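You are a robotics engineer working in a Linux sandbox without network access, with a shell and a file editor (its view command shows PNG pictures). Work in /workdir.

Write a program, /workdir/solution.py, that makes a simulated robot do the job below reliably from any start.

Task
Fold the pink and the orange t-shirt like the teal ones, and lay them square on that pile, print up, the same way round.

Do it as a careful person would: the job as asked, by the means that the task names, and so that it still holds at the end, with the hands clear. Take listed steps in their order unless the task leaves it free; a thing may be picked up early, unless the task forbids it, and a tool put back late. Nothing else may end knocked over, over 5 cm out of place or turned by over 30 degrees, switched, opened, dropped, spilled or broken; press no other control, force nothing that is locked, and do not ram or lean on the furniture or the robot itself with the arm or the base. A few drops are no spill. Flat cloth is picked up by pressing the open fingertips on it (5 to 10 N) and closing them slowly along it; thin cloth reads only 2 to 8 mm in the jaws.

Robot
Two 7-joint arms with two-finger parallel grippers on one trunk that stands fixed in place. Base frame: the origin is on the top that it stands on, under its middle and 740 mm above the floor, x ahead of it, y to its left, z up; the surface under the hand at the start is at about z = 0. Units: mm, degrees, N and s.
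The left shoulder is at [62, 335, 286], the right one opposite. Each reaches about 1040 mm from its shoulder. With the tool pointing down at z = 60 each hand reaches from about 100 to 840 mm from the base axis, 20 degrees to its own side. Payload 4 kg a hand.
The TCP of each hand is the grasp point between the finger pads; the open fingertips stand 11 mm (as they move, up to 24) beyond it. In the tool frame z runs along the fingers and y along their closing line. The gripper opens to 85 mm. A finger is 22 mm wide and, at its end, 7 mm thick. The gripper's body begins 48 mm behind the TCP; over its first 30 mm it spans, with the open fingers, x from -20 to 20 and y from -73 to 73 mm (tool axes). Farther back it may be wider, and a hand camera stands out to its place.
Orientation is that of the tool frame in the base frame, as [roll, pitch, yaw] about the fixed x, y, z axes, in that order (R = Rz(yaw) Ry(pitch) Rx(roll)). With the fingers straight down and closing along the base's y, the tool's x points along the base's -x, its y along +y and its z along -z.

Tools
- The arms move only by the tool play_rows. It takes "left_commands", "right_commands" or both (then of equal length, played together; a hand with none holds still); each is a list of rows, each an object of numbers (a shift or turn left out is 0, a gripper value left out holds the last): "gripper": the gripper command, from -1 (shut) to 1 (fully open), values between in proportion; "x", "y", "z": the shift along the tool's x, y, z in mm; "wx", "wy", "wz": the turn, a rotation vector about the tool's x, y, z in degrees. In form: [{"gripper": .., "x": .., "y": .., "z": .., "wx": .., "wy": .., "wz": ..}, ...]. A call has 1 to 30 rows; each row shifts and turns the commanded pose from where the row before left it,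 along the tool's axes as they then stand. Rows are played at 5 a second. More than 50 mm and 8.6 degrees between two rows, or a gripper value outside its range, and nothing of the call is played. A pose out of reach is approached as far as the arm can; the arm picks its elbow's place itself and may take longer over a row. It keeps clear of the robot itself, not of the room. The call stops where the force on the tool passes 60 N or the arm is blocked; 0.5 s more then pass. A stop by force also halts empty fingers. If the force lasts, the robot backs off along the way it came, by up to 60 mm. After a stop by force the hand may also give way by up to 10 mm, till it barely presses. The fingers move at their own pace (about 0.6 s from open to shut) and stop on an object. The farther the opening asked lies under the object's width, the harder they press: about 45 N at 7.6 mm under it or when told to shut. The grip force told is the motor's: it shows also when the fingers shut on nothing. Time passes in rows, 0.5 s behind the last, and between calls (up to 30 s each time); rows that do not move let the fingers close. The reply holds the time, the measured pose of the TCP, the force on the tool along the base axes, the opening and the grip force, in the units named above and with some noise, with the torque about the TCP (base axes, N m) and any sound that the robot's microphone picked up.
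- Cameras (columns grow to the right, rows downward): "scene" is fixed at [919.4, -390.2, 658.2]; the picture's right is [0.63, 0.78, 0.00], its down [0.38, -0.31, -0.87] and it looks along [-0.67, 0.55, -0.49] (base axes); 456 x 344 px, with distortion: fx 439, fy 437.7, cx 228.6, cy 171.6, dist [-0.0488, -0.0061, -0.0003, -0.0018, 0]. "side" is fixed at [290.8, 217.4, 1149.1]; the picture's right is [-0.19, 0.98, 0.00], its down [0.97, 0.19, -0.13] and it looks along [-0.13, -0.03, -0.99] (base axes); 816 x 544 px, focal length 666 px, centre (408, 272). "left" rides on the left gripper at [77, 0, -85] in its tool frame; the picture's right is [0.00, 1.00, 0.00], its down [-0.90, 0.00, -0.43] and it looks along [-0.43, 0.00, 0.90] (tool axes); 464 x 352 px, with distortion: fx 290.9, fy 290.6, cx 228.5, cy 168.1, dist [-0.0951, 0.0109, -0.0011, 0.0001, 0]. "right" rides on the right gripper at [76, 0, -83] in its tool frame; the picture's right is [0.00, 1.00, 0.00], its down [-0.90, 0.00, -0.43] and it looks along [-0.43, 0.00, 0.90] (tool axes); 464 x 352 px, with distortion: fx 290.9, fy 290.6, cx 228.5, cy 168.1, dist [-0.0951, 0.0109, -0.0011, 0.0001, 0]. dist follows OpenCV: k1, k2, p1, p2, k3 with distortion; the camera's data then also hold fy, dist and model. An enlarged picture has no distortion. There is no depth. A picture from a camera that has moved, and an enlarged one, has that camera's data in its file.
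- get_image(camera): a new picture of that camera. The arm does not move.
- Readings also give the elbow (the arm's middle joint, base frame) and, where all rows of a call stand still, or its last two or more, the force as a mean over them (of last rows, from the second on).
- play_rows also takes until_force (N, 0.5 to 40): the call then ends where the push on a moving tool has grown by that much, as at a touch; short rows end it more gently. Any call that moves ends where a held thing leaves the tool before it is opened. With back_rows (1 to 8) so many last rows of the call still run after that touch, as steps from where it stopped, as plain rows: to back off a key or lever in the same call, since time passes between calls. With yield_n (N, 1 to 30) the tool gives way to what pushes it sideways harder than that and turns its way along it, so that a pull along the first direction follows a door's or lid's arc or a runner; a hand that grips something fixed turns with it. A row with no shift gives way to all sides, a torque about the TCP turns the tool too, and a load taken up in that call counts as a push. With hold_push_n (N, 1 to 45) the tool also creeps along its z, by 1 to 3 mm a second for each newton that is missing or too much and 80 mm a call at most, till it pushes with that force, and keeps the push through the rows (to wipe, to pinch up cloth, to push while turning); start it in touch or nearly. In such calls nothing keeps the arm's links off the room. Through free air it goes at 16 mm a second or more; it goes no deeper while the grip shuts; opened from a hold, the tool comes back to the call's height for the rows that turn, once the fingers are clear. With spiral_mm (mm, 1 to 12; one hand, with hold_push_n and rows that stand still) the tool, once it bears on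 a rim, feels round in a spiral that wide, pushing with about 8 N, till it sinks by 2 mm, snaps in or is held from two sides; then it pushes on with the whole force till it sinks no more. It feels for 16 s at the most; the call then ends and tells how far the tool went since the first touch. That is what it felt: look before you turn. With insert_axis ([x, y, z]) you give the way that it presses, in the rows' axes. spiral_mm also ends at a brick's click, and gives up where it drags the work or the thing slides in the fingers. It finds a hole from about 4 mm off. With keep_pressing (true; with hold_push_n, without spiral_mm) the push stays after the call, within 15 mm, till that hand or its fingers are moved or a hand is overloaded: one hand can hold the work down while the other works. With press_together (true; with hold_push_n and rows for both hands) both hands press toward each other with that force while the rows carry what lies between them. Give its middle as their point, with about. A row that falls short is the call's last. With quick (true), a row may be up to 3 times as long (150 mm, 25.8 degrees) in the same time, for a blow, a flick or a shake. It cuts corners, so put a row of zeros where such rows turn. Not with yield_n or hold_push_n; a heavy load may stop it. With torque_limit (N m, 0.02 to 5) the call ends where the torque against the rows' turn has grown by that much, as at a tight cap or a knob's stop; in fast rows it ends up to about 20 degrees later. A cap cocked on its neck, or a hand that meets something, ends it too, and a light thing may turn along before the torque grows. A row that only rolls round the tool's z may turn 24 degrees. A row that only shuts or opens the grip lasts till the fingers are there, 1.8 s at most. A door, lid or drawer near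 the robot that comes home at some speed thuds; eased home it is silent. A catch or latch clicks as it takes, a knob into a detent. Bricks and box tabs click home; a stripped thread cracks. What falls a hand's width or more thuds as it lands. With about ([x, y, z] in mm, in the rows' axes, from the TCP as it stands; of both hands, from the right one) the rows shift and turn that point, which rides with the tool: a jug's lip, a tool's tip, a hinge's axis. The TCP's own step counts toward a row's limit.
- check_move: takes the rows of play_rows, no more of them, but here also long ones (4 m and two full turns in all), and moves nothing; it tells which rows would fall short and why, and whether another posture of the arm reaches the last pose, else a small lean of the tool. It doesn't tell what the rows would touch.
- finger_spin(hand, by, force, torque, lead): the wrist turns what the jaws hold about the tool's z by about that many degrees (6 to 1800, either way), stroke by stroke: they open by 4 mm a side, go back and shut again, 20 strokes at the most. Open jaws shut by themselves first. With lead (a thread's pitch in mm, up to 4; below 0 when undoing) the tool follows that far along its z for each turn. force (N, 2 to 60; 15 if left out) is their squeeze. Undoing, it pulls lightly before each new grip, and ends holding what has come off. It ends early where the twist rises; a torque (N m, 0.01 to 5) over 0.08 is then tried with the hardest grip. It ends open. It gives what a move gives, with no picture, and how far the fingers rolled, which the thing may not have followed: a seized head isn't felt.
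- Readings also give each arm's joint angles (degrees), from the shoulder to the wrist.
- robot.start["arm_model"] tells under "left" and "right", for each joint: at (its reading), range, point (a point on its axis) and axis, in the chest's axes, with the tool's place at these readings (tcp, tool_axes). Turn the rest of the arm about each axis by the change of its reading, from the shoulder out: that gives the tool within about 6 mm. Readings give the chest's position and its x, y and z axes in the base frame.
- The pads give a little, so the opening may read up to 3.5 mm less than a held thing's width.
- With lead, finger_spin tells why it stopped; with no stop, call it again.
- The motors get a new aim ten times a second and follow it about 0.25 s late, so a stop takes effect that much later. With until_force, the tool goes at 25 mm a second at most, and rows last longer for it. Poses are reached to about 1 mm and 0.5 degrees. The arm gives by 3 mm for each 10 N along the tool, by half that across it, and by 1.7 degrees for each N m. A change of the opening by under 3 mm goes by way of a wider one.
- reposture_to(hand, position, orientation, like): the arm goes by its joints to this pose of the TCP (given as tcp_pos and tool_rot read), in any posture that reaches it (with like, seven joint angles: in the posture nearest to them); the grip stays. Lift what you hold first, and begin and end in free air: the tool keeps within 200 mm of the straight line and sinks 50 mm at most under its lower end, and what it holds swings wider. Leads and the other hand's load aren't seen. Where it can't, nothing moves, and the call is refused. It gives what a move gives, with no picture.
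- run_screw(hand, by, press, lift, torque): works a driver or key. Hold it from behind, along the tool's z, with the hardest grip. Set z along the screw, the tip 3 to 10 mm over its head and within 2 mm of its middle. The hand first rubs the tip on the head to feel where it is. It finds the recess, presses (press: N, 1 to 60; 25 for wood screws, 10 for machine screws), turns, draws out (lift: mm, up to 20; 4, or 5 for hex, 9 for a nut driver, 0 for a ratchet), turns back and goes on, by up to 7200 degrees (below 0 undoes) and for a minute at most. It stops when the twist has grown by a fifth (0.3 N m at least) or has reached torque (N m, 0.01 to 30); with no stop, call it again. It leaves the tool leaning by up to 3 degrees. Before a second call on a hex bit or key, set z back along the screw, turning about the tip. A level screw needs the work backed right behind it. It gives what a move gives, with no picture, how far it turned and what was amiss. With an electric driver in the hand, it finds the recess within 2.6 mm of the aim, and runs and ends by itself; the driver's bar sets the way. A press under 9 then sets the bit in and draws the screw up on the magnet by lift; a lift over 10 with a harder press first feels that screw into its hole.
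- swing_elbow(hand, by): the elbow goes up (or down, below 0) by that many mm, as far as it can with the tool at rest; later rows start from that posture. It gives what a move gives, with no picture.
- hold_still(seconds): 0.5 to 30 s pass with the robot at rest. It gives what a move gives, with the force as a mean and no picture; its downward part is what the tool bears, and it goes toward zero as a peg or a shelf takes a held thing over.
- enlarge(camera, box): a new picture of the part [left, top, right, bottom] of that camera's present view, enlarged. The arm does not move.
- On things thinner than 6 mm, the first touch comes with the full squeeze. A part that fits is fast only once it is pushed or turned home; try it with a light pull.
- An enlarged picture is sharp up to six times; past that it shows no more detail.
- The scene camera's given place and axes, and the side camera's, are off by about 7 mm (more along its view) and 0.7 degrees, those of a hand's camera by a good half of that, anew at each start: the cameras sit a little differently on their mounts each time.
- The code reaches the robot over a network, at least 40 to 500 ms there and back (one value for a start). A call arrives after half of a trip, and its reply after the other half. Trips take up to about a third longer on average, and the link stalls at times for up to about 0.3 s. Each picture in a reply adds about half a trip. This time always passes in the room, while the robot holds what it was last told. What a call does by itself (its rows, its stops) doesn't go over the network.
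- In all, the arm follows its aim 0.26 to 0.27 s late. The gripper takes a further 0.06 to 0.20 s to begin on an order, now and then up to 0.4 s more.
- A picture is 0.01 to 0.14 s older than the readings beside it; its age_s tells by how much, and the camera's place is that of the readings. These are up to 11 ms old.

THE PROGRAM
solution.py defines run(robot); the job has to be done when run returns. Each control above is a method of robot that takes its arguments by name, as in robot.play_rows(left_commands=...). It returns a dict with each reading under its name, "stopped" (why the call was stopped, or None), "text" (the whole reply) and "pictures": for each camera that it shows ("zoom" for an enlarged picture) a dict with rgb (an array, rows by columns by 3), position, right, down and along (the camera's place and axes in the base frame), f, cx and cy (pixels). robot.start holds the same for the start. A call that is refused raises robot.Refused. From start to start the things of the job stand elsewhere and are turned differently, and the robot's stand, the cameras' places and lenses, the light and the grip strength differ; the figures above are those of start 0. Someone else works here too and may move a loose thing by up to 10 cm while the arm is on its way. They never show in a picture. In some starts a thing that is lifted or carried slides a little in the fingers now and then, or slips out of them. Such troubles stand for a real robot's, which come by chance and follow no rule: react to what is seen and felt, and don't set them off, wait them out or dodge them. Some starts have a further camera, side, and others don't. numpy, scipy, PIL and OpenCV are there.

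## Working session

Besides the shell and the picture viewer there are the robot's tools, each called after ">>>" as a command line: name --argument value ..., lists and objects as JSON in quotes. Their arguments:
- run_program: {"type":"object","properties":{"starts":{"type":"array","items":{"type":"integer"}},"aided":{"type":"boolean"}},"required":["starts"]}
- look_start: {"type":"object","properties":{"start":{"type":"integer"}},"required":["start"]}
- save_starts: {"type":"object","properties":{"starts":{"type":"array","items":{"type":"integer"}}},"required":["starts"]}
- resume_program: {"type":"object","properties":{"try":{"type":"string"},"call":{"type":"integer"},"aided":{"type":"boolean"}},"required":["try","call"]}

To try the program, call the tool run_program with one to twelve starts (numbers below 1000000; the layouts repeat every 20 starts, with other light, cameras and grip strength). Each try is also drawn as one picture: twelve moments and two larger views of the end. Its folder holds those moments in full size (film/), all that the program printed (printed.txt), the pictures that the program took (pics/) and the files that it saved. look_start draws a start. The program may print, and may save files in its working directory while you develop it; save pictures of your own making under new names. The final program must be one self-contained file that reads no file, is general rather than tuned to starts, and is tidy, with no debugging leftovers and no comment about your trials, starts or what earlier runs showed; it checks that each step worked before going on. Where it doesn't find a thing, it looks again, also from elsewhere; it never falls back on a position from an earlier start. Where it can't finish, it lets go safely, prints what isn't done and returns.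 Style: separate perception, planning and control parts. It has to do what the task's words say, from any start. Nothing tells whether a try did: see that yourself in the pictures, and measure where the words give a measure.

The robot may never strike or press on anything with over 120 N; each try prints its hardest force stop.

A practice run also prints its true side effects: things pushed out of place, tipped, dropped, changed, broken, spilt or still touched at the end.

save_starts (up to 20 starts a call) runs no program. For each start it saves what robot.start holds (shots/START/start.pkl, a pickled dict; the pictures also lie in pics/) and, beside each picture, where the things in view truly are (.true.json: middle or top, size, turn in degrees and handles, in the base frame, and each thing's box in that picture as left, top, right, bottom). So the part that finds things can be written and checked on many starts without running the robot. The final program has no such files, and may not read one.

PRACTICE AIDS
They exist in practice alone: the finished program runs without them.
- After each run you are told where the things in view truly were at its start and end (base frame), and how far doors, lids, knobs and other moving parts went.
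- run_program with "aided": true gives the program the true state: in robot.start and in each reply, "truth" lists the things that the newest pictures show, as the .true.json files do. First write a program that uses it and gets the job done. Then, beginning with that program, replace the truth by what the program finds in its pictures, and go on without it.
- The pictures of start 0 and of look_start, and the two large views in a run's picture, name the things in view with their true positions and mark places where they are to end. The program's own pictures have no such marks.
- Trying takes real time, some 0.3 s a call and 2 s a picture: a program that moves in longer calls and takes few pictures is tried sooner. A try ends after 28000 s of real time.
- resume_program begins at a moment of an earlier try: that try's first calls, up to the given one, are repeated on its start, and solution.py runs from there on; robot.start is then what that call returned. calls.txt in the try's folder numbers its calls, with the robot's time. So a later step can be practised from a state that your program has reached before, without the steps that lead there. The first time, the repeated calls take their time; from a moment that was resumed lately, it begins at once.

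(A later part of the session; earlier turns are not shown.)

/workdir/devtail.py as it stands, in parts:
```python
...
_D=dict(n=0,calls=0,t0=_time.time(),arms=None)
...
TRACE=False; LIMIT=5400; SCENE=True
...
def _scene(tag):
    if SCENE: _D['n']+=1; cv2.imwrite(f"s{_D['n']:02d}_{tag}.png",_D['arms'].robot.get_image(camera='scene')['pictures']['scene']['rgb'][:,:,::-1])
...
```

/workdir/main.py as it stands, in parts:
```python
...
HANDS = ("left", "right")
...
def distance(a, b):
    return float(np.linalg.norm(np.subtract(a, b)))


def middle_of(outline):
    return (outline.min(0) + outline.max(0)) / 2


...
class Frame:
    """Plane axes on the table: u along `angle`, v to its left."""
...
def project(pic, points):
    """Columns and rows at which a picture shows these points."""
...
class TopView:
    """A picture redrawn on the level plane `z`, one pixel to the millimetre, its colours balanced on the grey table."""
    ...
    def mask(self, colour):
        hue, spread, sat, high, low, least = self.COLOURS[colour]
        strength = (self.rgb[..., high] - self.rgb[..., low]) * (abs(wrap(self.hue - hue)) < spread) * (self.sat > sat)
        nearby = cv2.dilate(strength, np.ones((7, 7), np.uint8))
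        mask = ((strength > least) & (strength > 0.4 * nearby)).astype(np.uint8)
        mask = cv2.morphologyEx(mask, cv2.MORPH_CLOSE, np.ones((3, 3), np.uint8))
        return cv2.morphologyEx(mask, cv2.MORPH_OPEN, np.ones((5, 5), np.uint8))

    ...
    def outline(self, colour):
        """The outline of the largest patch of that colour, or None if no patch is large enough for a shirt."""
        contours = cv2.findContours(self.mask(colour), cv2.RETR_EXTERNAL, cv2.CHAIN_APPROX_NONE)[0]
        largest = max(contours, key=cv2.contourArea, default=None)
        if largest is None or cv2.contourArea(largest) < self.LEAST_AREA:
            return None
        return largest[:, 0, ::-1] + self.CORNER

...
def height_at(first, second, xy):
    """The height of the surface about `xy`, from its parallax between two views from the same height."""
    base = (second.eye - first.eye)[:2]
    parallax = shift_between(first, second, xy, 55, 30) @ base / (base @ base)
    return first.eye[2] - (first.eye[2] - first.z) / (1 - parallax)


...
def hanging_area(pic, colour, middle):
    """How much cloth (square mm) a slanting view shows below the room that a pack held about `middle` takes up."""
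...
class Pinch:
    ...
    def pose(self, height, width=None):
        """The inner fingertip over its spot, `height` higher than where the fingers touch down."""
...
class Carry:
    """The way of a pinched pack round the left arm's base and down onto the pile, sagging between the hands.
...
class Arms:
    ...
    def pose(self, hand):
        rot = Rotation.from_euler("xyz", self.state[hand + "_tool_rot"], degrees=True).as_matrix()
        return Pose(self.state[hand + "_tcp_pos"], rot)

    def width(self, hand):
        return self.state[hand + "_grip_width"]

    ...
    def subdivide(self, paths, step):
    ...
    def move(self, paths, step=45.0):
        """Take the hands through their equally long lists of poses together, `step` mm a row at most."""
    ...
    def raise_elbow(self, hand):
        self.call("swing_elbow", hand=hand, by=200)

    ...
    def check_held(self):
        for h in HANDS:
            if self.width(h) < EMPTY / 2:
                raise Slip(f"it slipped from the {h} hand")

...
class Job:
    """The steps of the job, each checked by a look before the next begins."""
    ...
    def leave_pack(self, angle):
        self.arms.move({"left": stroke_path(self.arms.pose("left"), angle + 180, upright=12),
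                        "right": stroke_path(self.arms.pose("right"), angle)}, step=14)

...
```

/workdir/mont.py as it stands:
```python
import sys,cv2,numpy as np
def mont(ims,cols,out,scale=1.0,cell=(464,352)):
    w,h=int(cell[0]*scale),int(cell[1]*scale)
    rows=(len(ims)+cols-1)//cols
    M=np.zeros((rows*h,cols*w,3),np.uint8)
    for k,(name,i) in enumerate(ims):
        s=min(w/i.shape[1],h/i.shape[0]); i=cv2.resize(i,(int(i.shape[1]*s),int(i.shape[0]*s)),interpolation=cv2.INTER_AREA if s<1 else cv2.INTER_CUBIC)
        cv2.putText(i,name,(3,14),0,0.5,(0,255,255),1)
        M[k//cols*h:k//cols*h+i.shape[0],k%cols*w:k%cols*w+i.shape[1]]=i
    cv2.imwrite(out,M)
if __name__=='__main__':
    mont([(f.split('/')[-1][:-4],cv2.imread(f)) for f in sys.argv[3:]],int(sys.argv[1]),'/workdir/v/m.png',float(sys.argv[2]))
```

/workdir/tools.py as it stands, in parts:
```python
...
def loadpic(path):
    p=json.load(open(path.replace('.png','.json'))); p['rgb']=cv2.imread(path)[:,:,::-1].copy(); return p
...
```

View /workdir/v/m1.png

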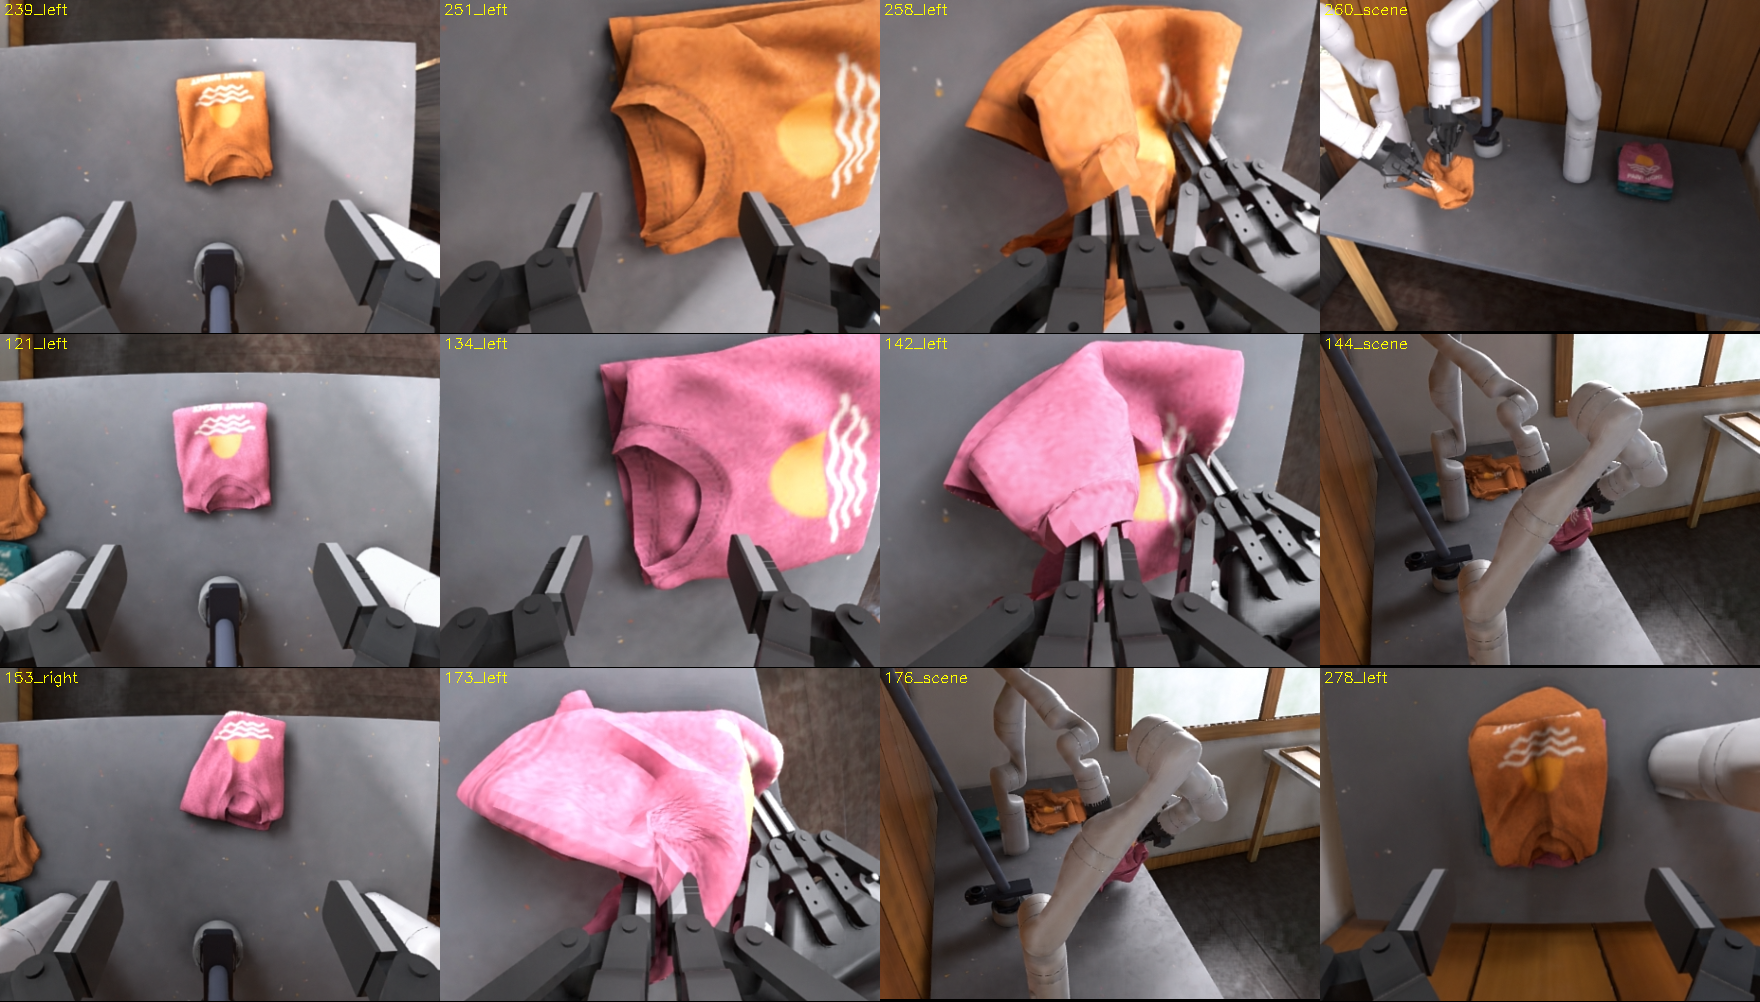

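View /workdir/v/m.png

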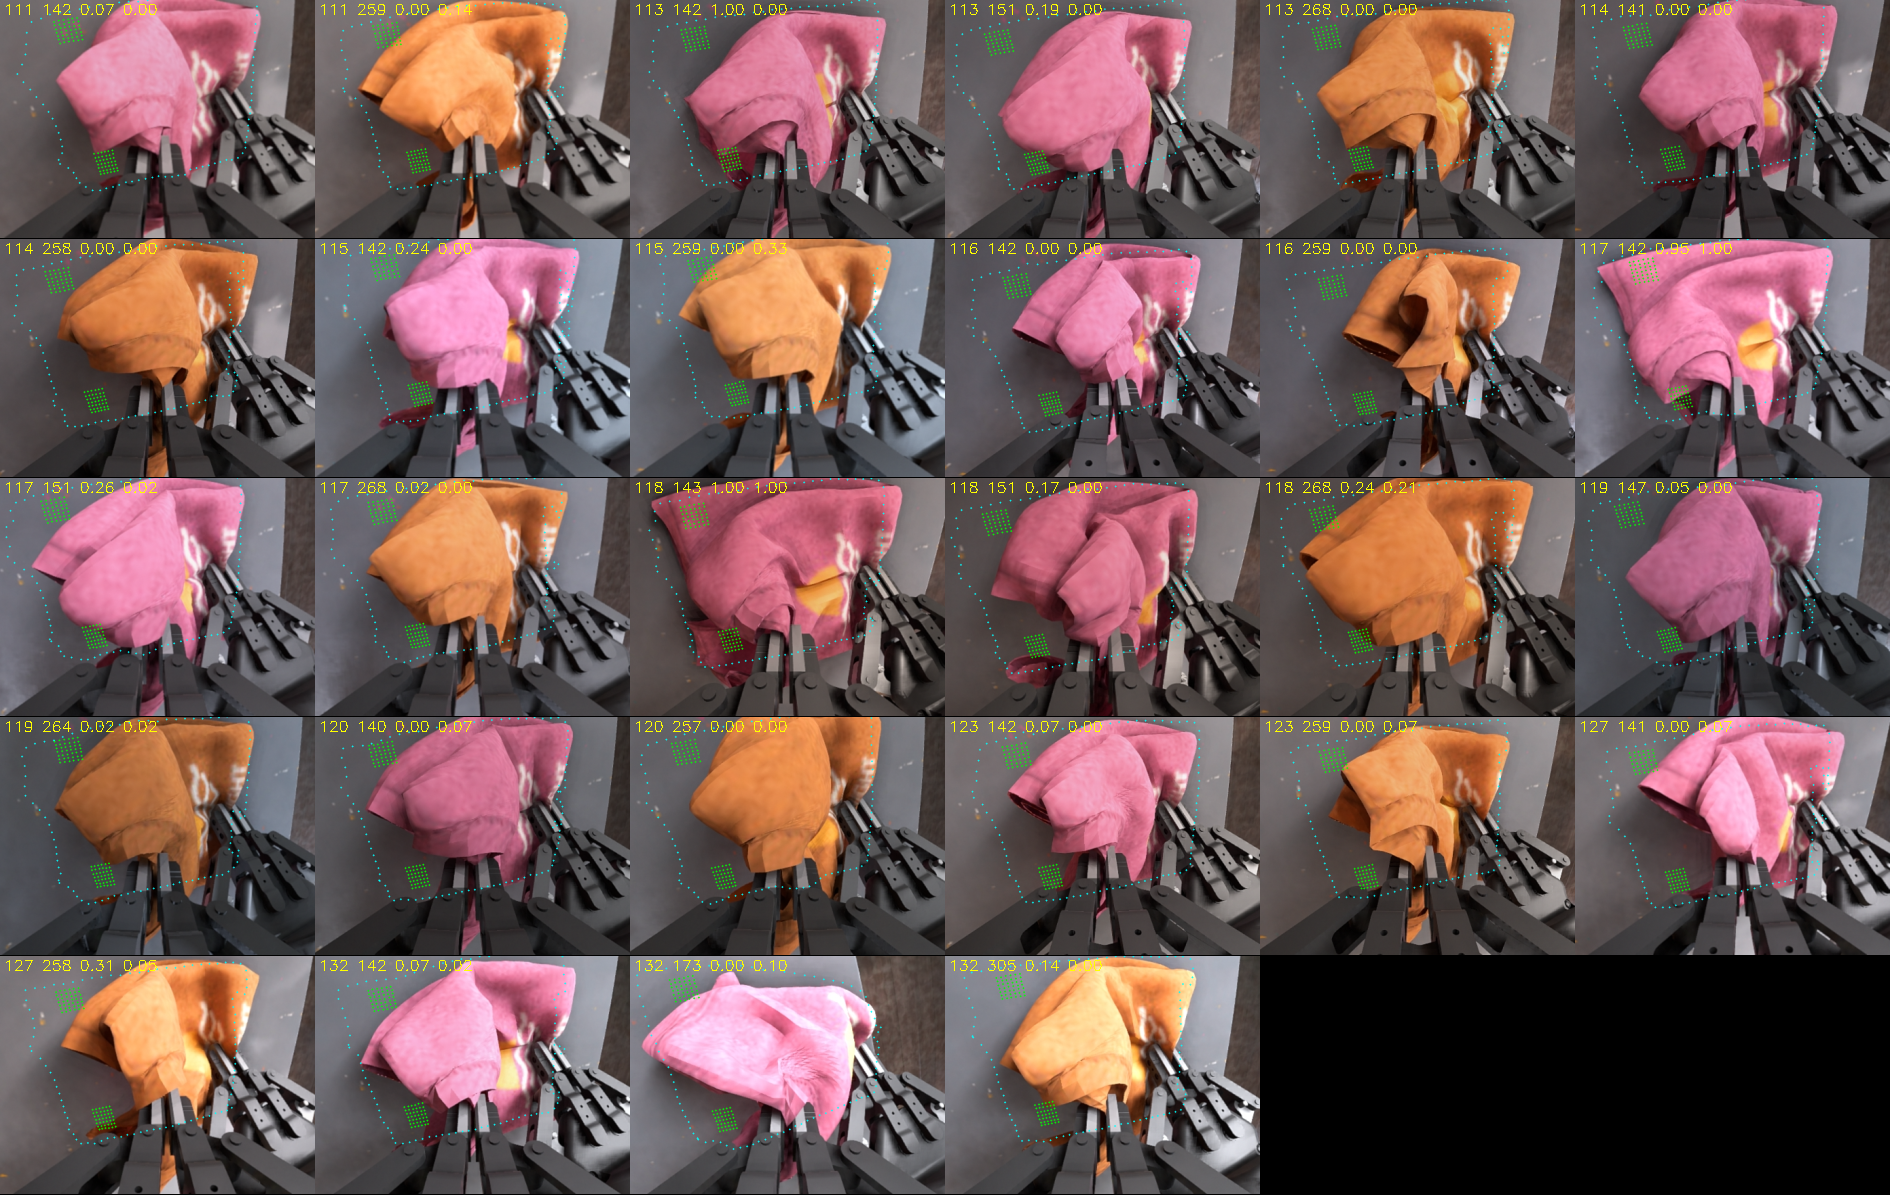

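```bash
cd /workdir && cat > t_hang2.py <<'E'
import glob, numpy as np, cv2
from tools import loadpic
import main as M
from mont import mont
def L(f):
    p=loadpic(f)
    for k in ('position','right','down','along'): p[k]=np.array(p[k])
    return p
ims=[]
for d in sorted(glob.glob('runs/030_start*'))+['runs/024_start107','runs/024_start112']:
    for f in sorted(glob.glob(d+'/pics/*scene.png'))[1:]:
        p=L(f); c='pink' if int(f[-13:-10])<200 else 'orange'
        m=np.array([360,10,190.])
        a=M.hanging_area(p,c,m)
        u,w=M.project(p,np.array([[360,10,120.]]))
        im=cv2.getRectSubPix(cv2.imread(f),(140,140),(float(u[0]),float(w[0])))
        im=np.clip(im*1.4,0,255).astype(np.uint8)
        ims.append((f"{d[-3:]} {f[-13:-10]} {a}",im))
mont(ims,8,'v/m.png',1,(240,240))
E
python t_hang2.py; grep -h "pinched\|held\|came\|stayed\|pack " runs/02[0-3]_start*/log.txt | grep -A8 " pack " | cut -c1-70 | tr '\n' ';' | sed 's/;  pack/\n pack/g; s/[0-9]*s\/[0-9]* //g' | cut -c1-230 | head -50
```

```text
  pack [295.4  -3.2] 0.9 220x181/185 E211 L440;pinched l2.2(52) r6.3(52);held 2.2 6.1;pinched l3.9(38) r3.4(38);held 3.9 3.4;pinched l2.8(44) r1.8(44);pinched r5.6(44) l2.9(44);pinched l7.0(46) r7.0(46)
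 pack [300.3  -3.5] -1.3 221x172/179 E205 L440;pinched l2.9(52) r7.1(52);held 2.2 4.0;  camera left [ 0.5 -8.9  0.2];  camera right [-0.8 -1.3 -0.3];pinched l3.5(38) r2.5(38);held 3.5 2.5;pinched l4.8(44) r4.2(44);pinched r3.5(44)
 pack [295.9  -1.8] 1.8 223x191/194 E216 L436;pinched l6.1(60) r6.1(52);held 3.7 4.0;pinched l2.3(38) r2.8(38);held 2.3 2.8;pinched l5.2(44) r2.3(44);pinched r3.8(44) l5.6(44);pinched l6.2(46) r6.1(46);pinched l8.2(46) r7.9(46);--
 pack [296.1   4.2] -1.2 230x201/207 E219 L438;pinched l4.2(64) r5.1(52);held 3.6 5.1;pinched l2.6(38) r3.3(38);held 2.6 3.3;pinched l4.2(44) r2.4(44);pinched r4.1(44) l3.9(44);pinched l3.8(46) r4.3(46)
 pack [296.3  -4. ] -1.8 219x183/191 E212 L434;pinched l2.3(54) r3.7(52);held 2.3 3.7;  camera left [ 2.3 -3.9  0.9];  camera right [4.1 5.  1.5];pinched l3.2(38) r3.2(38);held 3.2 3.2;pinched l5.4(44) r2.3(44);pinched r5.2(44) l4
 pack [298.5  -1. ] 0.0 223x185/190 E216 L445;pinched l2.2(52) r5.9(52);held 2.2 5.7;pinched l2.7(38) r3.1(38);held 2.7 3.1;pinched l4.5(44) r2.9(44);pinched r3.3(44) l2.2(44);pinched l3.9(46) r5.7(46);pinched l6.2(46) r6.7(46);--
 pack [290.   -0.5] 1.7 230x182/187 E220 L440;pinched l2.5(64) r5.8(52);held 2.5 5.6;  camera left [-2.3  4.9 -0.9];  camera right [ 8.7 -4.5  3.2];pinched l3.3(38) r2.3(38);held 3.3 2.3;pinched l3.1(44) r2.3(44);pinched r3.8(44) 
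 pack [285.8  11. ] 1.0 226x180/183 E219 L433;pinched l4.2(75) r6.1(52);held 4.2 3.8;pinched l3.3(38) r2.7(38);held 3.3 2.2;pinched l3.1(44) r2.3(44);pinched r6.0(44) l2.6(44);pinched l6.2(46) r5.6(46)
 pack [285.5  -5. ] 0.0 223x191/200 E214 L437;pinched l2.6(61) r6.7(52);held 2.6 3.9;  camera left [-0.4  8.8 -0.1];  camera right [-3.2 -4.  -1.2];pinched l1.7(38) r2.8(38);held 1.7 2.8;pinched l2.5(44) r1.7(44);pinched r6.1(44) 
 pack [298.4   0. ] -5.4 223x184/190 E213 L435;pinched l3.5(56) r6.8(52);held 3.5 6.4;pinched l4.0(38) r4.5(38);held 4.0 3.9;pinched l2.9(44) r2.5(44);pinched r6.3(44) l2.0(44);pinched l5.8(46) r3.0(46);pinched l5.8(46) r8.4(46);-
 pack [305.1 -13.4] -1.9 223x177/180 E215 L439;pinched l4.3(55) r7.1(52);held 3.5 4.3;pinched l3.3(38) r2.5(38);held 3.3 2.5;pinched l6.0(44) r2.4(44);pinched r3.1(44) l3.7(44);pinched l6.2(46) r6.6(46)
 pack [304.9  -3.4] 2.4 213x180/186 E209 L442;pinched l7.3(52) r6.3(52);held 6.7 3.5;  camera left [-0.4  0.  -0.1];  camera right [ 4.9 -4.6  1.8];pinched l2.2(38) r3.0(38);held 2.2 3.0;pinched l5.0(44) r4.0(44);pinched r3.4(44) 
 pack [290.3   2.2] -3.0 227x184/187 E216 L433;pinched l3.1(63) r6.4(52);held 2.8 5.9;pinched l2.8(38) r2.4(38);held 2.8 2.4;pinched l3.0(44) r2.1(44);pinched r5.2(44) l3.9(44);pinched l4.0(46) r5.3(46)
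 pack [291.   7.] 0.0 232x197/204 E219 L436;pinched l4.3(66) r4.7(52);held 3.9 4.4;  camera left [1.2 2.1 0.4];  camera right [-1.1  3.4 -0.4];pinched l2.8(38) r3.1(38);held 2.8 3.1;pinched l2.7(44) r3.8(44);pinched r5.4(44) l2.0(
 pack [290.8   6.8] 0.7 227x189/194 E219 L435;pinched l4.0(67) r5.7(52);held 3.4 3.5;pinched l2.7(38) r3.0(38);held 2.7 2.9;pinched l4.0(44) r2.4(44);pinched r2.6(44) l2.3(44);pinched l5.8(46) r4.2(46);pinched l4.3(46) r7.9(46);--
 pack [295.  -12.5] 0.0 220x186/191 E207 L432;pinched l3.7(52) r4.5(52);held 3.7 4.5;pinched l2.8(38) r2.4(38);held 2.8 2.4;pinched l4.8(44) r2.9(44);pinched r4.1(44) l2.7(44);pinched l4.5(46) r4.2(46);pinched l7.4(46) r6.6(46)
 pack [230.5   8.3] 181.6 136x199/208 E126 L430
 pack [231.7   6.4] 181.8 134x196/206 E125 L430
 pack [230.5   6.5] -180.0 133x197/207 E125 L430
 pack [230.8   6.6] 180.6 133x196/207 E125 L430;  camera left [1.  1.7 0.4];  camera right [-1.8 -3.7 -0.6];pinched l2.0(38) r3.5(38);held 2.0 3.5;pinched l2.6(44) r1.9(44);pinched r5.6(44) l3.0(44);pinched l6.3(46) r6.5(46)
 pack [287.5  -9. ] 0.0 225x177/182 E210 L437;pinched l2.5(52) r7.7(52);held 2.5 3.9;pinched l2.3(38) r4.1(38);held 2.3 4.1;pinched l5.2(44) r2.2(44);pinched r3.1(44) l2.3(44);pinched l6.1(46) r3.2(46);pinched l7.2(46) r8.0(46);--
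 pack [274.3  -4.1] -1.4 220x179/181 E210 L432;pinched l3.5(54) r6.9(52);  came;held 2.8 4.0;pinched l2.6(38) r4.4(38);held 2.6 4.4;pinched l3.5(44) r2.3(44);pinched r3.2(44) l2.2(44);pinched l6.8(46) r3.4(46)
 pack [277.7   1.8] -2.7 221x185/188 E207 L429;pinched l3.2(54) r4.2(52);  came;held 3.2 4.2;  camera left [ 1.4 -1.9  0.5];  camera right [-5.3 -2.  -1.9];pinched l3.9(38) r2.6(38);held 3.8 2.5;pinched l3.0(44) r5.0(44);--
 pack [277.5  20. ] 0.0 223x182/184 E214 L430;pinched l2.4(64) r3.8(52);  came;held 2.4 3.8;pinched l2.2(38) r2.9(38);held 2.2 2.8;pinched l5.1(44) r2.3(44);pinched r3.2(44) l2.3(44);pinched l7.3(46) r2.3(46)
 pack [275.4   2.6] -2.2 215x186/195 E204 L430;pinched l7.3(54) r5.5(52);  came;held 6.7 3.6;  camera left [ 5.9 -1.1  2.2];  camera right [ 3.9 -5.5  1.4];pinched l2.2(38) r3.5(38);held 2.2 3.5;pinched l5.0(44) r4.8(44);--
 pack [284.4 -18.5] -4.0 219x182/188 E201 L441;pinched l5.1(54) r7.1(52);  came;held 3.2 6.7;pinched l4.1(38) r2.8(38);held 4.1 2.8;pinched l5.0(44) r2.5(44);pinched r5.0(44) l2.8(44);pinched l7.0(46) r6.7(47)
 pack [279.4  -1.8] 5.2 205x179/184 E190 L439;pinched l6.2(54) r9.1(52);  came;held 3.3 8.5;  camera left [1.2 2.1 0.4];  camera right [2.1 3.6 0.8];pinched l3.4(38) r4.3(38);held 3.0 3.7;pinched l2.9(44) r2.4(44);--
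 pack [284.9   2.7] -5.3 214x180/182 E209 L439;pinched l2.4(54) r6.0(52);  came;held 1.9 5.6;pinched l3.0(38) r3.4(38);held 3.0 3.1;pinched l5.0(44) r4.9(44);pinched r5.2(44) l2.3(44);pinched l6.3(46) r6.5(47)
 pack [284.5   1.9] 1.5 211x172/174 E199 L436;pinched l5.5(54) r7.6(52);  came;held 3.2 7.3;  camera left [-1.   2.3 -0.4];  camera right [2.9 2.5 1.1];pinched l2.5(38) r2.0(38);held 2.0 2.0;pinched l1.6(44) r2.3(44);--
 pack [273.9   6.5] -0.3 224x179/182 E215 L435;pinched l6.6(72) r5.7(52);  came;held 6.1 4.1;pinched l1.6(38) r1.9(38);held 1.6 1.9;pinched l6.3(44) r2.8(44);pinched r6.1(44) l2.9(44);pinched l6.2(46) r3.9(46)
 pack [279.4  -2.8] -5.7 224x180/189 E220 L432;pinched l7.9(80) r6.2(52);  came;held 6.7 3.6;  camera left [ 6.2 -0.6  2.3];  camera right [ 4.6 -1.5  1.7];pinched l3.5(38) r2.7(38);held 3.5 2.7;pinched l4.8(44) r4.3(44);--
 pack [289.5   4.5] 0.0 215x178/183 E206 L440;pinched l4.7(64) r5.4(52);  came;held 4.6 4.6;pinched l3.7(38) r3.9(38);held 3.7 3.5;pinched l4.3(44) r3.7(44);pinched r4.5(44) l5.0(44);pinched l3.3(46) r5.2(46)
 pack [283.2   2.2] -2.1 211x177/180 E205 L439;pinched l6.3(64) r7.0(52);  came;held 4.5 6.4;  camera left [8.4 1.3 3. ];  camera right [ 2.3 -8.   0.8];pinched l2.3(38) r2.3(38);held 2.3 2.3;pinched l3.3(44) r5.8(44);--
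 pack [282.6   4.9] -1.2 217x180/187 E208 L436;pinched l7.6(64) r7.0(52);  came;held 7.0 6.4;pinched l3.0(38) r4.4(38);held 3.0 4.4;pinched l5.7(44) r2.3(44);pinched r5.0(44) l3.4(44);pinched l6.8(46) r4.9(46)
 pack [285.6 -15.8] 2.4 220x175/179 E213 L442;pinched l4.4(64) r6.8(52);  came;held 4.4 6.4;  camera left [-2.  -3.5 -0.7];  camera right [0.4 1.2 0.1];pinched l3.1(38) r3.6(38);held 3.1 3.6;pinched l4.4(44) r4.2(44);--
 pack [281.8   0.2] -1.7 219x182/186 E210 L436;pinched l3.8(54) r3.6(52);  came;held 3.0 3.0;pinched l2.8(38) r3.1(38);held 2.8 3.1;pinched l4.7(44) r2.3(44);pinched r5.4(44) l2.4(44);pinched l3.4(46) r5.3(46)
 pack [281.2   5.1] -3.9 215x183/185 E202 L435;pinched l7.5(54) r6.9(52);  came;held 3.7 5.5;  camera left [-4.2  0.9 -1.5];  camera right [ 1.1 -5.4  0.4];pinched l3.1(38) r3.6(38);held 3.1 3.6;pinched l5.2(44) r4.5(44);--
 pack [286.4 -19.2] 1.5 215x182/186 E214 L439;pinched l7.1(56) r7.6(52);  came;held 4.1 7.0;pinched l2.4(38) r4.6(38);held 2.4 4.1;pinched l5.0(44) r3.0(44);pinched r4.7(44) l2.6(44);pinched l3.8(46) r6.6(46)
 pack [288.   -1.1] -0.4 211x178/182 E208 L439;pinched l8.0(54) r7.7(52);  came;held 3.6 6.7;  camera left [1.5 4.8 0.5];  camera right [ 1.3 -1.   0.5];pinched l3.2(38) r2.8(38);held 2.8 2.8;pinched l4.5(44) r4.5(44);--
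 pack [290.4  11.4] -1.1 221x178/180 E212 L440;pinched l2.8(54) r5.6(52);  came;held 2.8 5.2;pinched l1.8(38) r2.9(38);held 1.8 2.9;pinched l4.8(44) r2.3(44);pinched r4.5(44) l2.5(44);pinched l6.3(52) r3.7(47)
 pack [281.3 -13.2] -0.8 222x179/181 E210 L434;pinched l3.6(54) r6.5(52);  came;held 3.3 6.0;  camera left [3.4 0.  1.2];  camera right [-6.9  4.9 -2.5];pinched l2.6(38) r1.7(38);held 1.7 1.7;pinched l1.7(44) r2.4(44);--
 pack [277.9  -1.5] 3.8 223x180/182 E215 L440;pinched l4.1(61) r7.1(52);  came;held 4.1 4.3;pinched l2.7(38) r3.4(38);held 2.7 3.4;pinched l5.3(44) r2.2(44);pinched r3.0(44) l2.1(44);pinched l6.0(46) r5.6(46)
 pack [285.5  -9. ] 1.7 215x176/179 E206 L448;pinched l7.9(60) r5.9(52);  came;held 4.0 3.4;  camera left [-1.   0.1 -0.4];  camera right [-1.  -1.3 -0.4];pinched l3.4(38) r1.5(38);held 2.0 1.5;pinched l3.0(44) r4.0(44);--
 pack [277.9   9.3] 4.7 227x183/187 E217 L436;pinched l6.5(71) r3.7(52);  came;held 4.3 3.7;pinched l3.9(38) r2.8(38);held 2.9 2.8;pinched l2.6(44) r2.5(44);pinched r7.0(44) l2.4(44);pinched l6.3(46) r7.3(46)
 pack [281.2   4. ] 1.7 216x183/186 E208 L442;pinched l3.4(60) r4.0(52);  came;held 2.9 4.0;  camera left [ 5.5 -2.   2. ];  camera right [-0.5  2.3 -0.2]
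 pack [284.2  -9.7] -5.5 215x177/177 E215 L437;held 4.9 5.5;held 4.9 5.5;held 4.9 5.5;held 4.9 5.5
 pack [271.9  12. ] 5.0 215x177/177 E215 L437;held 4.9 5.2;held 4.9 5.2;held 4.9 5.2;held 4.9 5.2;  camera left [-4.2 -3.1 -1.5];  camera right [-1.3 -1.  -0.5]
 pack [281.7  17.6] -4.3 215x177/177 E215 L437
 pack [383.5 -40.5] -1.9 215x177/177 E215 L437;held 4.5 5.6;held 4.5 5.4;held 4.5 5.1;held 4.5 5.4
 pack [280.   12.6] -1.1 215x177/177 E215 L437;held 4.6 4.1;held 4.6 4.1;held 4.6 4.1;held 4.6 4.1;  camera left [0.6 1.  0.2];  camera right [ 5.3 -1.8  1.9]
```

View /workdir/v/m.png

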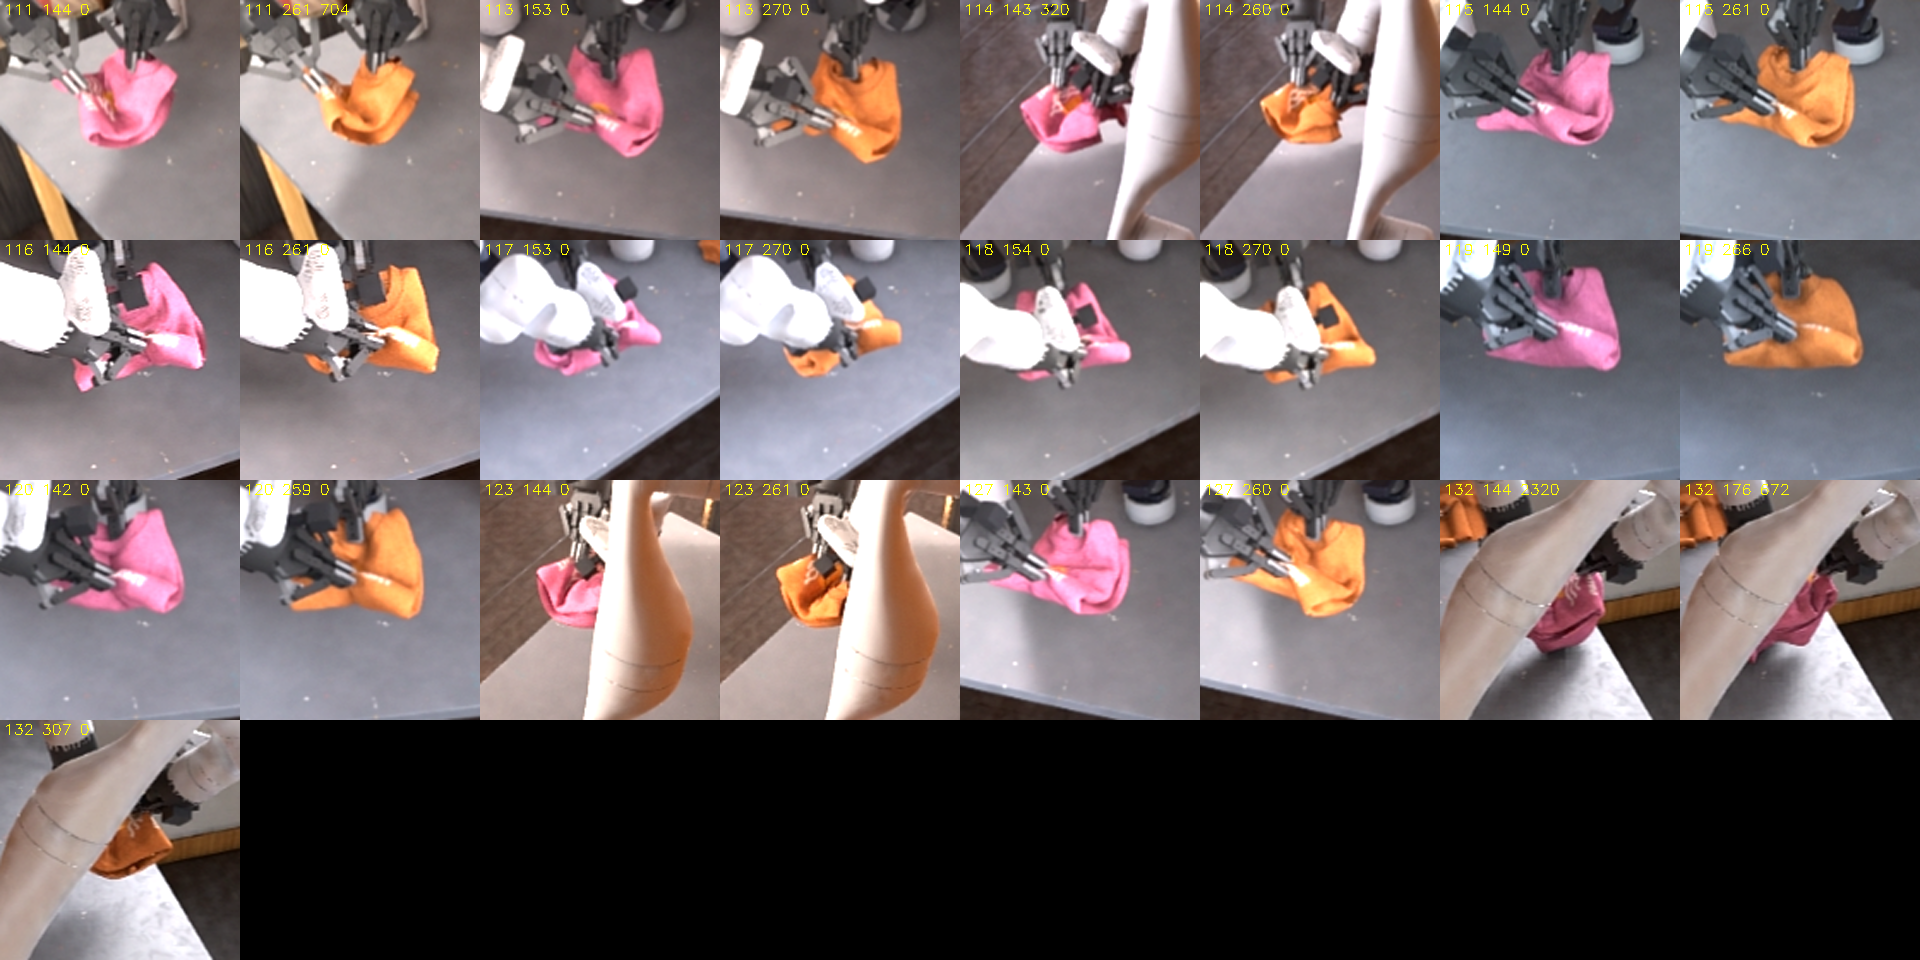

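```bash
cd /workdir && grep -h "result\|pile" runs/022_start*/log.txt | head -6; cat > rs2.py <<'E'
LIMIT=400; TRACE=True; SCENE=True; VAR={}
TOP=110
def ENTRY(robot):
    job=Job(robot); arms=job.arms; _D['arms']=arms
    tips=[arms.pose(h).tip for h in HANDS]; near=distance(*tips); span=near+45
    print('near',near,[arms.width(h) for h in HANDS])
    P=lambda x:type('P',(),dict(spot=np.array([x,0.])))
    pack=type('K',(),dict(frame=Frame([0,0],0)))
    way=Carry(pack,dict(left=P(8-span/2),right=P(8+span/2)),Frame([12,545],0),HEIGHT)
    for k,leg in enumerate(way.legs):
        if k==3:
            f=arms.subdivide(leg,35); n=len(f['left'])//2
            arms.move({h:f[h][:n] for h in f},step=35); arms.check_held()
        arms.move(leg,step=35); arms.check_held()
        arms.raise_elbow('left'); print([(arms.width(h),arms.state[h+'_grasp_force']) for h in HANDS])
    arms.move(way.lower,step=14); arms.check_held()
    job.leave_pack(0); arms.move({'right':way.leave}); _scene('end')
E
python - <<'E'
import numpy as np, main as M
from tools import loadpic
def L(f):
    p=loadpic(f)
    for k in ('position','right','down','along'): p[k]=np.array(p[k])
    return p
v=[M.TopView(L(f'runs/030_start127/pics/{n}_left.png'),60) for n in (242,245)]
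h=M.height_at(*v,M.middle_of(v[1].outline('pink'))+[25,0]); print(h)
open('rs2.py','a').write(f'HEIGHT={h:.0f}\n')
import cv2
p=L('runs/030_start132/pics/144_scene.png'); t=M.TopView(p,0); m=t.mask('pink')
im=np.clip(t.rgb[:,:,::-1]*1.3,0,255).astype(np.uint8); b=im.copy(); b[m>0]=(0,255,0)
cv2.imwrite('v/m1.png',np.hstack([im,b])[300:740][:, np.r_[300:900,1780:2380]])
print(np.percentile(t.sat[m>0],[5,25,50,75,95]))
E
cat main.py devtail.py rs2.py > solution.py
```

```text
79s/97 pile [ 11.3 545.6] 1.8 220x180/183 h30 up=True ledge 465
Done: the pink shirt lies on the pile, 220 x 180 mm (the teal one: 220 x 180), 0 mm off its middle and turned by 0 degrees.
Done: the orange shirt lies on the pile, 220 x 180 mm (the teal one: 220 x 180), 0 mm off its middle and turned by 0 degrees.
75s/93 pile [ 13.8 546.7] 1.8 219x179/183 h37 up=True ledge 469
Done: the pink shirt lies on the pile, 219 x 179 mm (the teal one: 219 x 179), 0 mm off its middle and turned by 0 degrees.
Done: the orange shirt lies on the pile, 219 x 179 mm (the teal one: 219 x 179), 0 mm off its middle and turned by 0 degrees.
76.41062006921413
[0.22973265 0.41637819 0.49844509 0.5402595  0.62037309]
```

View /workdir/v/m1.png

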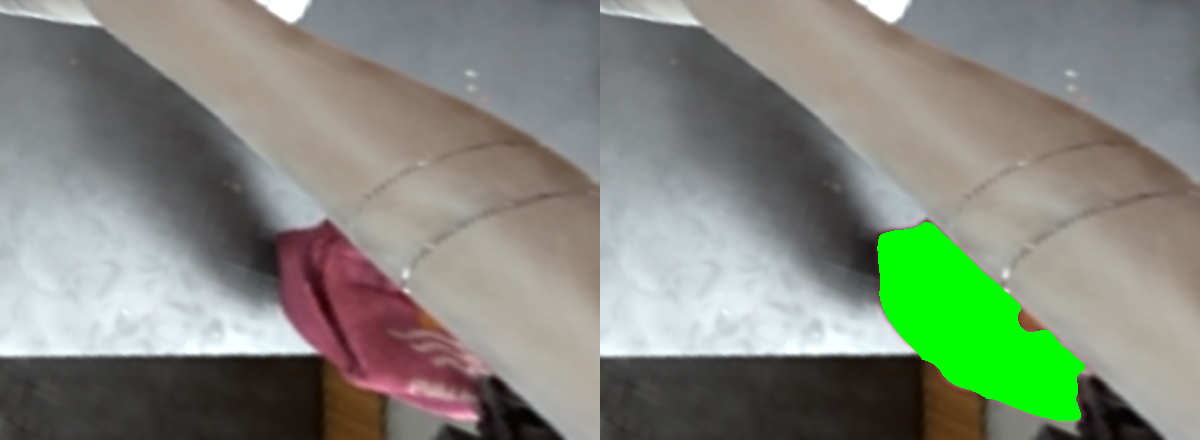

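>>> resume_program --try "030_start127" --call 219

```text
start 127: the program ran to its end; ended at 509 s after 0 calls; force stops 0; side effects: shirt orange is still touched; picture: runs/031_start127/film.png
truly, at the start (base frame, mm): pink t-shirt middle [295.0, -213.0, 9.0]; orange t-shirt middle [259.0, 602.0, 9.0]
truly, at the end (base frame, mm): pink t-shirt middle [23.0, 545.0, 59.0]; orange t-shirt middle [359.0, 3.0, 162.0]
```

```bash
cd /workdir && cat runs/031_start127/log.txt runs/031_start127/printed.txt; ls runs/031_start127 runs/024_start107 runs/024_start107/pics | head -30; cat t_hang.py | head -30
```

```text
VAR 127 None 16:10:43
near 71.57891095920631 [3.0, 6.4]
  MISS left 437 [424. 437. 178.] [86.8, 14.8, 33.4, 112.7, 4.6, 45.0, -136.0]
  MISS right 369 [454. 356. 173.] [-1.9, 32.3, -27.8, 103.7, -35.6, 51.7, 79.5]
CRASH Traceback (most recent call last):
  File "solution.py", line 1046, in run
    try: (ENTRY if 'ENTRY' in globals() else _run)(robot)
         ~~~~~~~~~~~~~~~~~~~~~~~~~~~~~~~~~~~~~~~~~^^^^^^^
  File "solution.py", line 1062, in ENTRY
    arms.move(leg,step=35); arms.check_held()
    ~~~~~~~~~^^^^^^^^^^^^^
  File "solution.py", line 984, in <lambda>
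    o=getattr(cls,name); setattr(cls,name,lambda self,*a,**k:f(o,self,*a,**k))
                                                             ~^^^^^^^^^^^^^^^
  File "solution.py", line 997, in _
    try: o(self,paths,*a,**k)
         ~^^^^^^^^^^^^^^^^^^^
  File "solution.py", line 583, in move
    self.call("play_rows", **{h + "_commands": self.rows(h, fine[h][:30]) for h in fine})
    ~~~~~~~~~^^^^^^^^^^^^^^^^^^^^^^^^^^^^^^^^^^^^^^^^^^^^^^^^^^^^^^^^^^^^^^^^^^^^^^^^^^^^
  File "solution.py", line 984, in <lambda>
    o=getattr(cls,name); setattr(cls,name,lambda self,*a,**k:f(o,self,*a,**k))
                                                             ~^^^^^^^^^^^^^^^
  File "solution.py", line 989, in _
    if _D['calls']>900 or _time.time()-_D['t0']>LIMIT: raise RuntimeError('dev guard')
                                                       ^^^^^^^^^^^^^^^^^^^^^^^^^^^^^^^
RuntimeError: dev guard

runs/024_start107:
calls.txt
film.png
printed.txt
solution.py

runs/031_start127:
calls.txt
film
film.png
log.txt
pics
printed.txt
solution.py
import numpy as np, main as M, glob, json, re, cv2
from tools import loadpic
BAD={'60o','62o','63p','64p','68p','83p'}
for run in ('020','021'):
  for d in sorted(glob.glob(f'runs/{run}_start*')):
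    fs=sorted(glob.glob(d+'/pics/*_scene.png')); log=open(d+'/log.txt').read()
    packs=re.findall(r'  pack \[\s*(\S+)\s+(\S+?)\s*\].*\n(?:      .*\n|  WARN.*\n)*.*pile.* h(\d+)',log)
    for f,c,pk in zip(fs[2::2],('pink','orange'),packs):
        n=d[-2:]+c[0]
        if n=='71o': continue
        p=loadpic(f); p['position']=np.array(p['position']); mid=np.array([float(pk[0])+54,float(pk[1])+20,int(pk[2])+150])
        print(n+'!'*(n in BAD),M.hanging_area(p,c,mid),M.hanging_area(p,c,mid+[0,0,15]),end=' | ')ls: cannot access 'runs/024_start107/pics': No such file or directory
```

```bash
cd /workdir && sed -i 's/^LIMIT=400; TRACE=True/LIMIT=99999; TRACE=False/' rs2.py && cat main.py devtail.py rs2.py > solution.py && (timeout 20 python t_hang.py 2>&1 | tail -3)
```

```text
(no output)
```

>>> resume_program --try "030_start127" --call 219

```text
start 127: the program ran to its end; ended at 535 s after 19 calls; force stops 0; side effects: none; picture: runs/032_start127/film.png
truly, at the start (base frame, mm): pink t-shirt middle [295.0, -213.0, 9.0]; orange t-shirt middle [259.0, 602.0, 9.0]
truly, at the end (base frame, mm): pink t-shirt middle [23.0, 545.0, 57.0]; orange t-shirt middle [56.0, 544.0, 86.0]; folded teal t-shirt middle [9.0, 545.0, 31.0], turned 91.0 degrees; folded teal t-shirt middle [9.0, 553.0, 10.0], turned 89.0 degrees
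```

```bash
cd /workdir && cat runs/032_start127/log.txt; python mont.py 4 1.0 runs/032_start127/s0*.png
```

```text
VAR 127 None 16:13:38
near 71.57891095920631 [3.0, 6.4]
512s/73 held 3.0 6.0
[(3.0, 32.9), (6.0, 12.9)]
516s/120 held 3.0 6.0
[(3.0, 33.1), (6.0, 13.4)]
520s/176 held 3.0 5.4
[(3.0, 33.3), (5.4, 32.8)]
522s/213 held 3.0 4.7
523s/248 held 3.0 4.7
[(3.0, 33.1), (4.7, 32.5)]
527s/337 held 3.0 4.7
```

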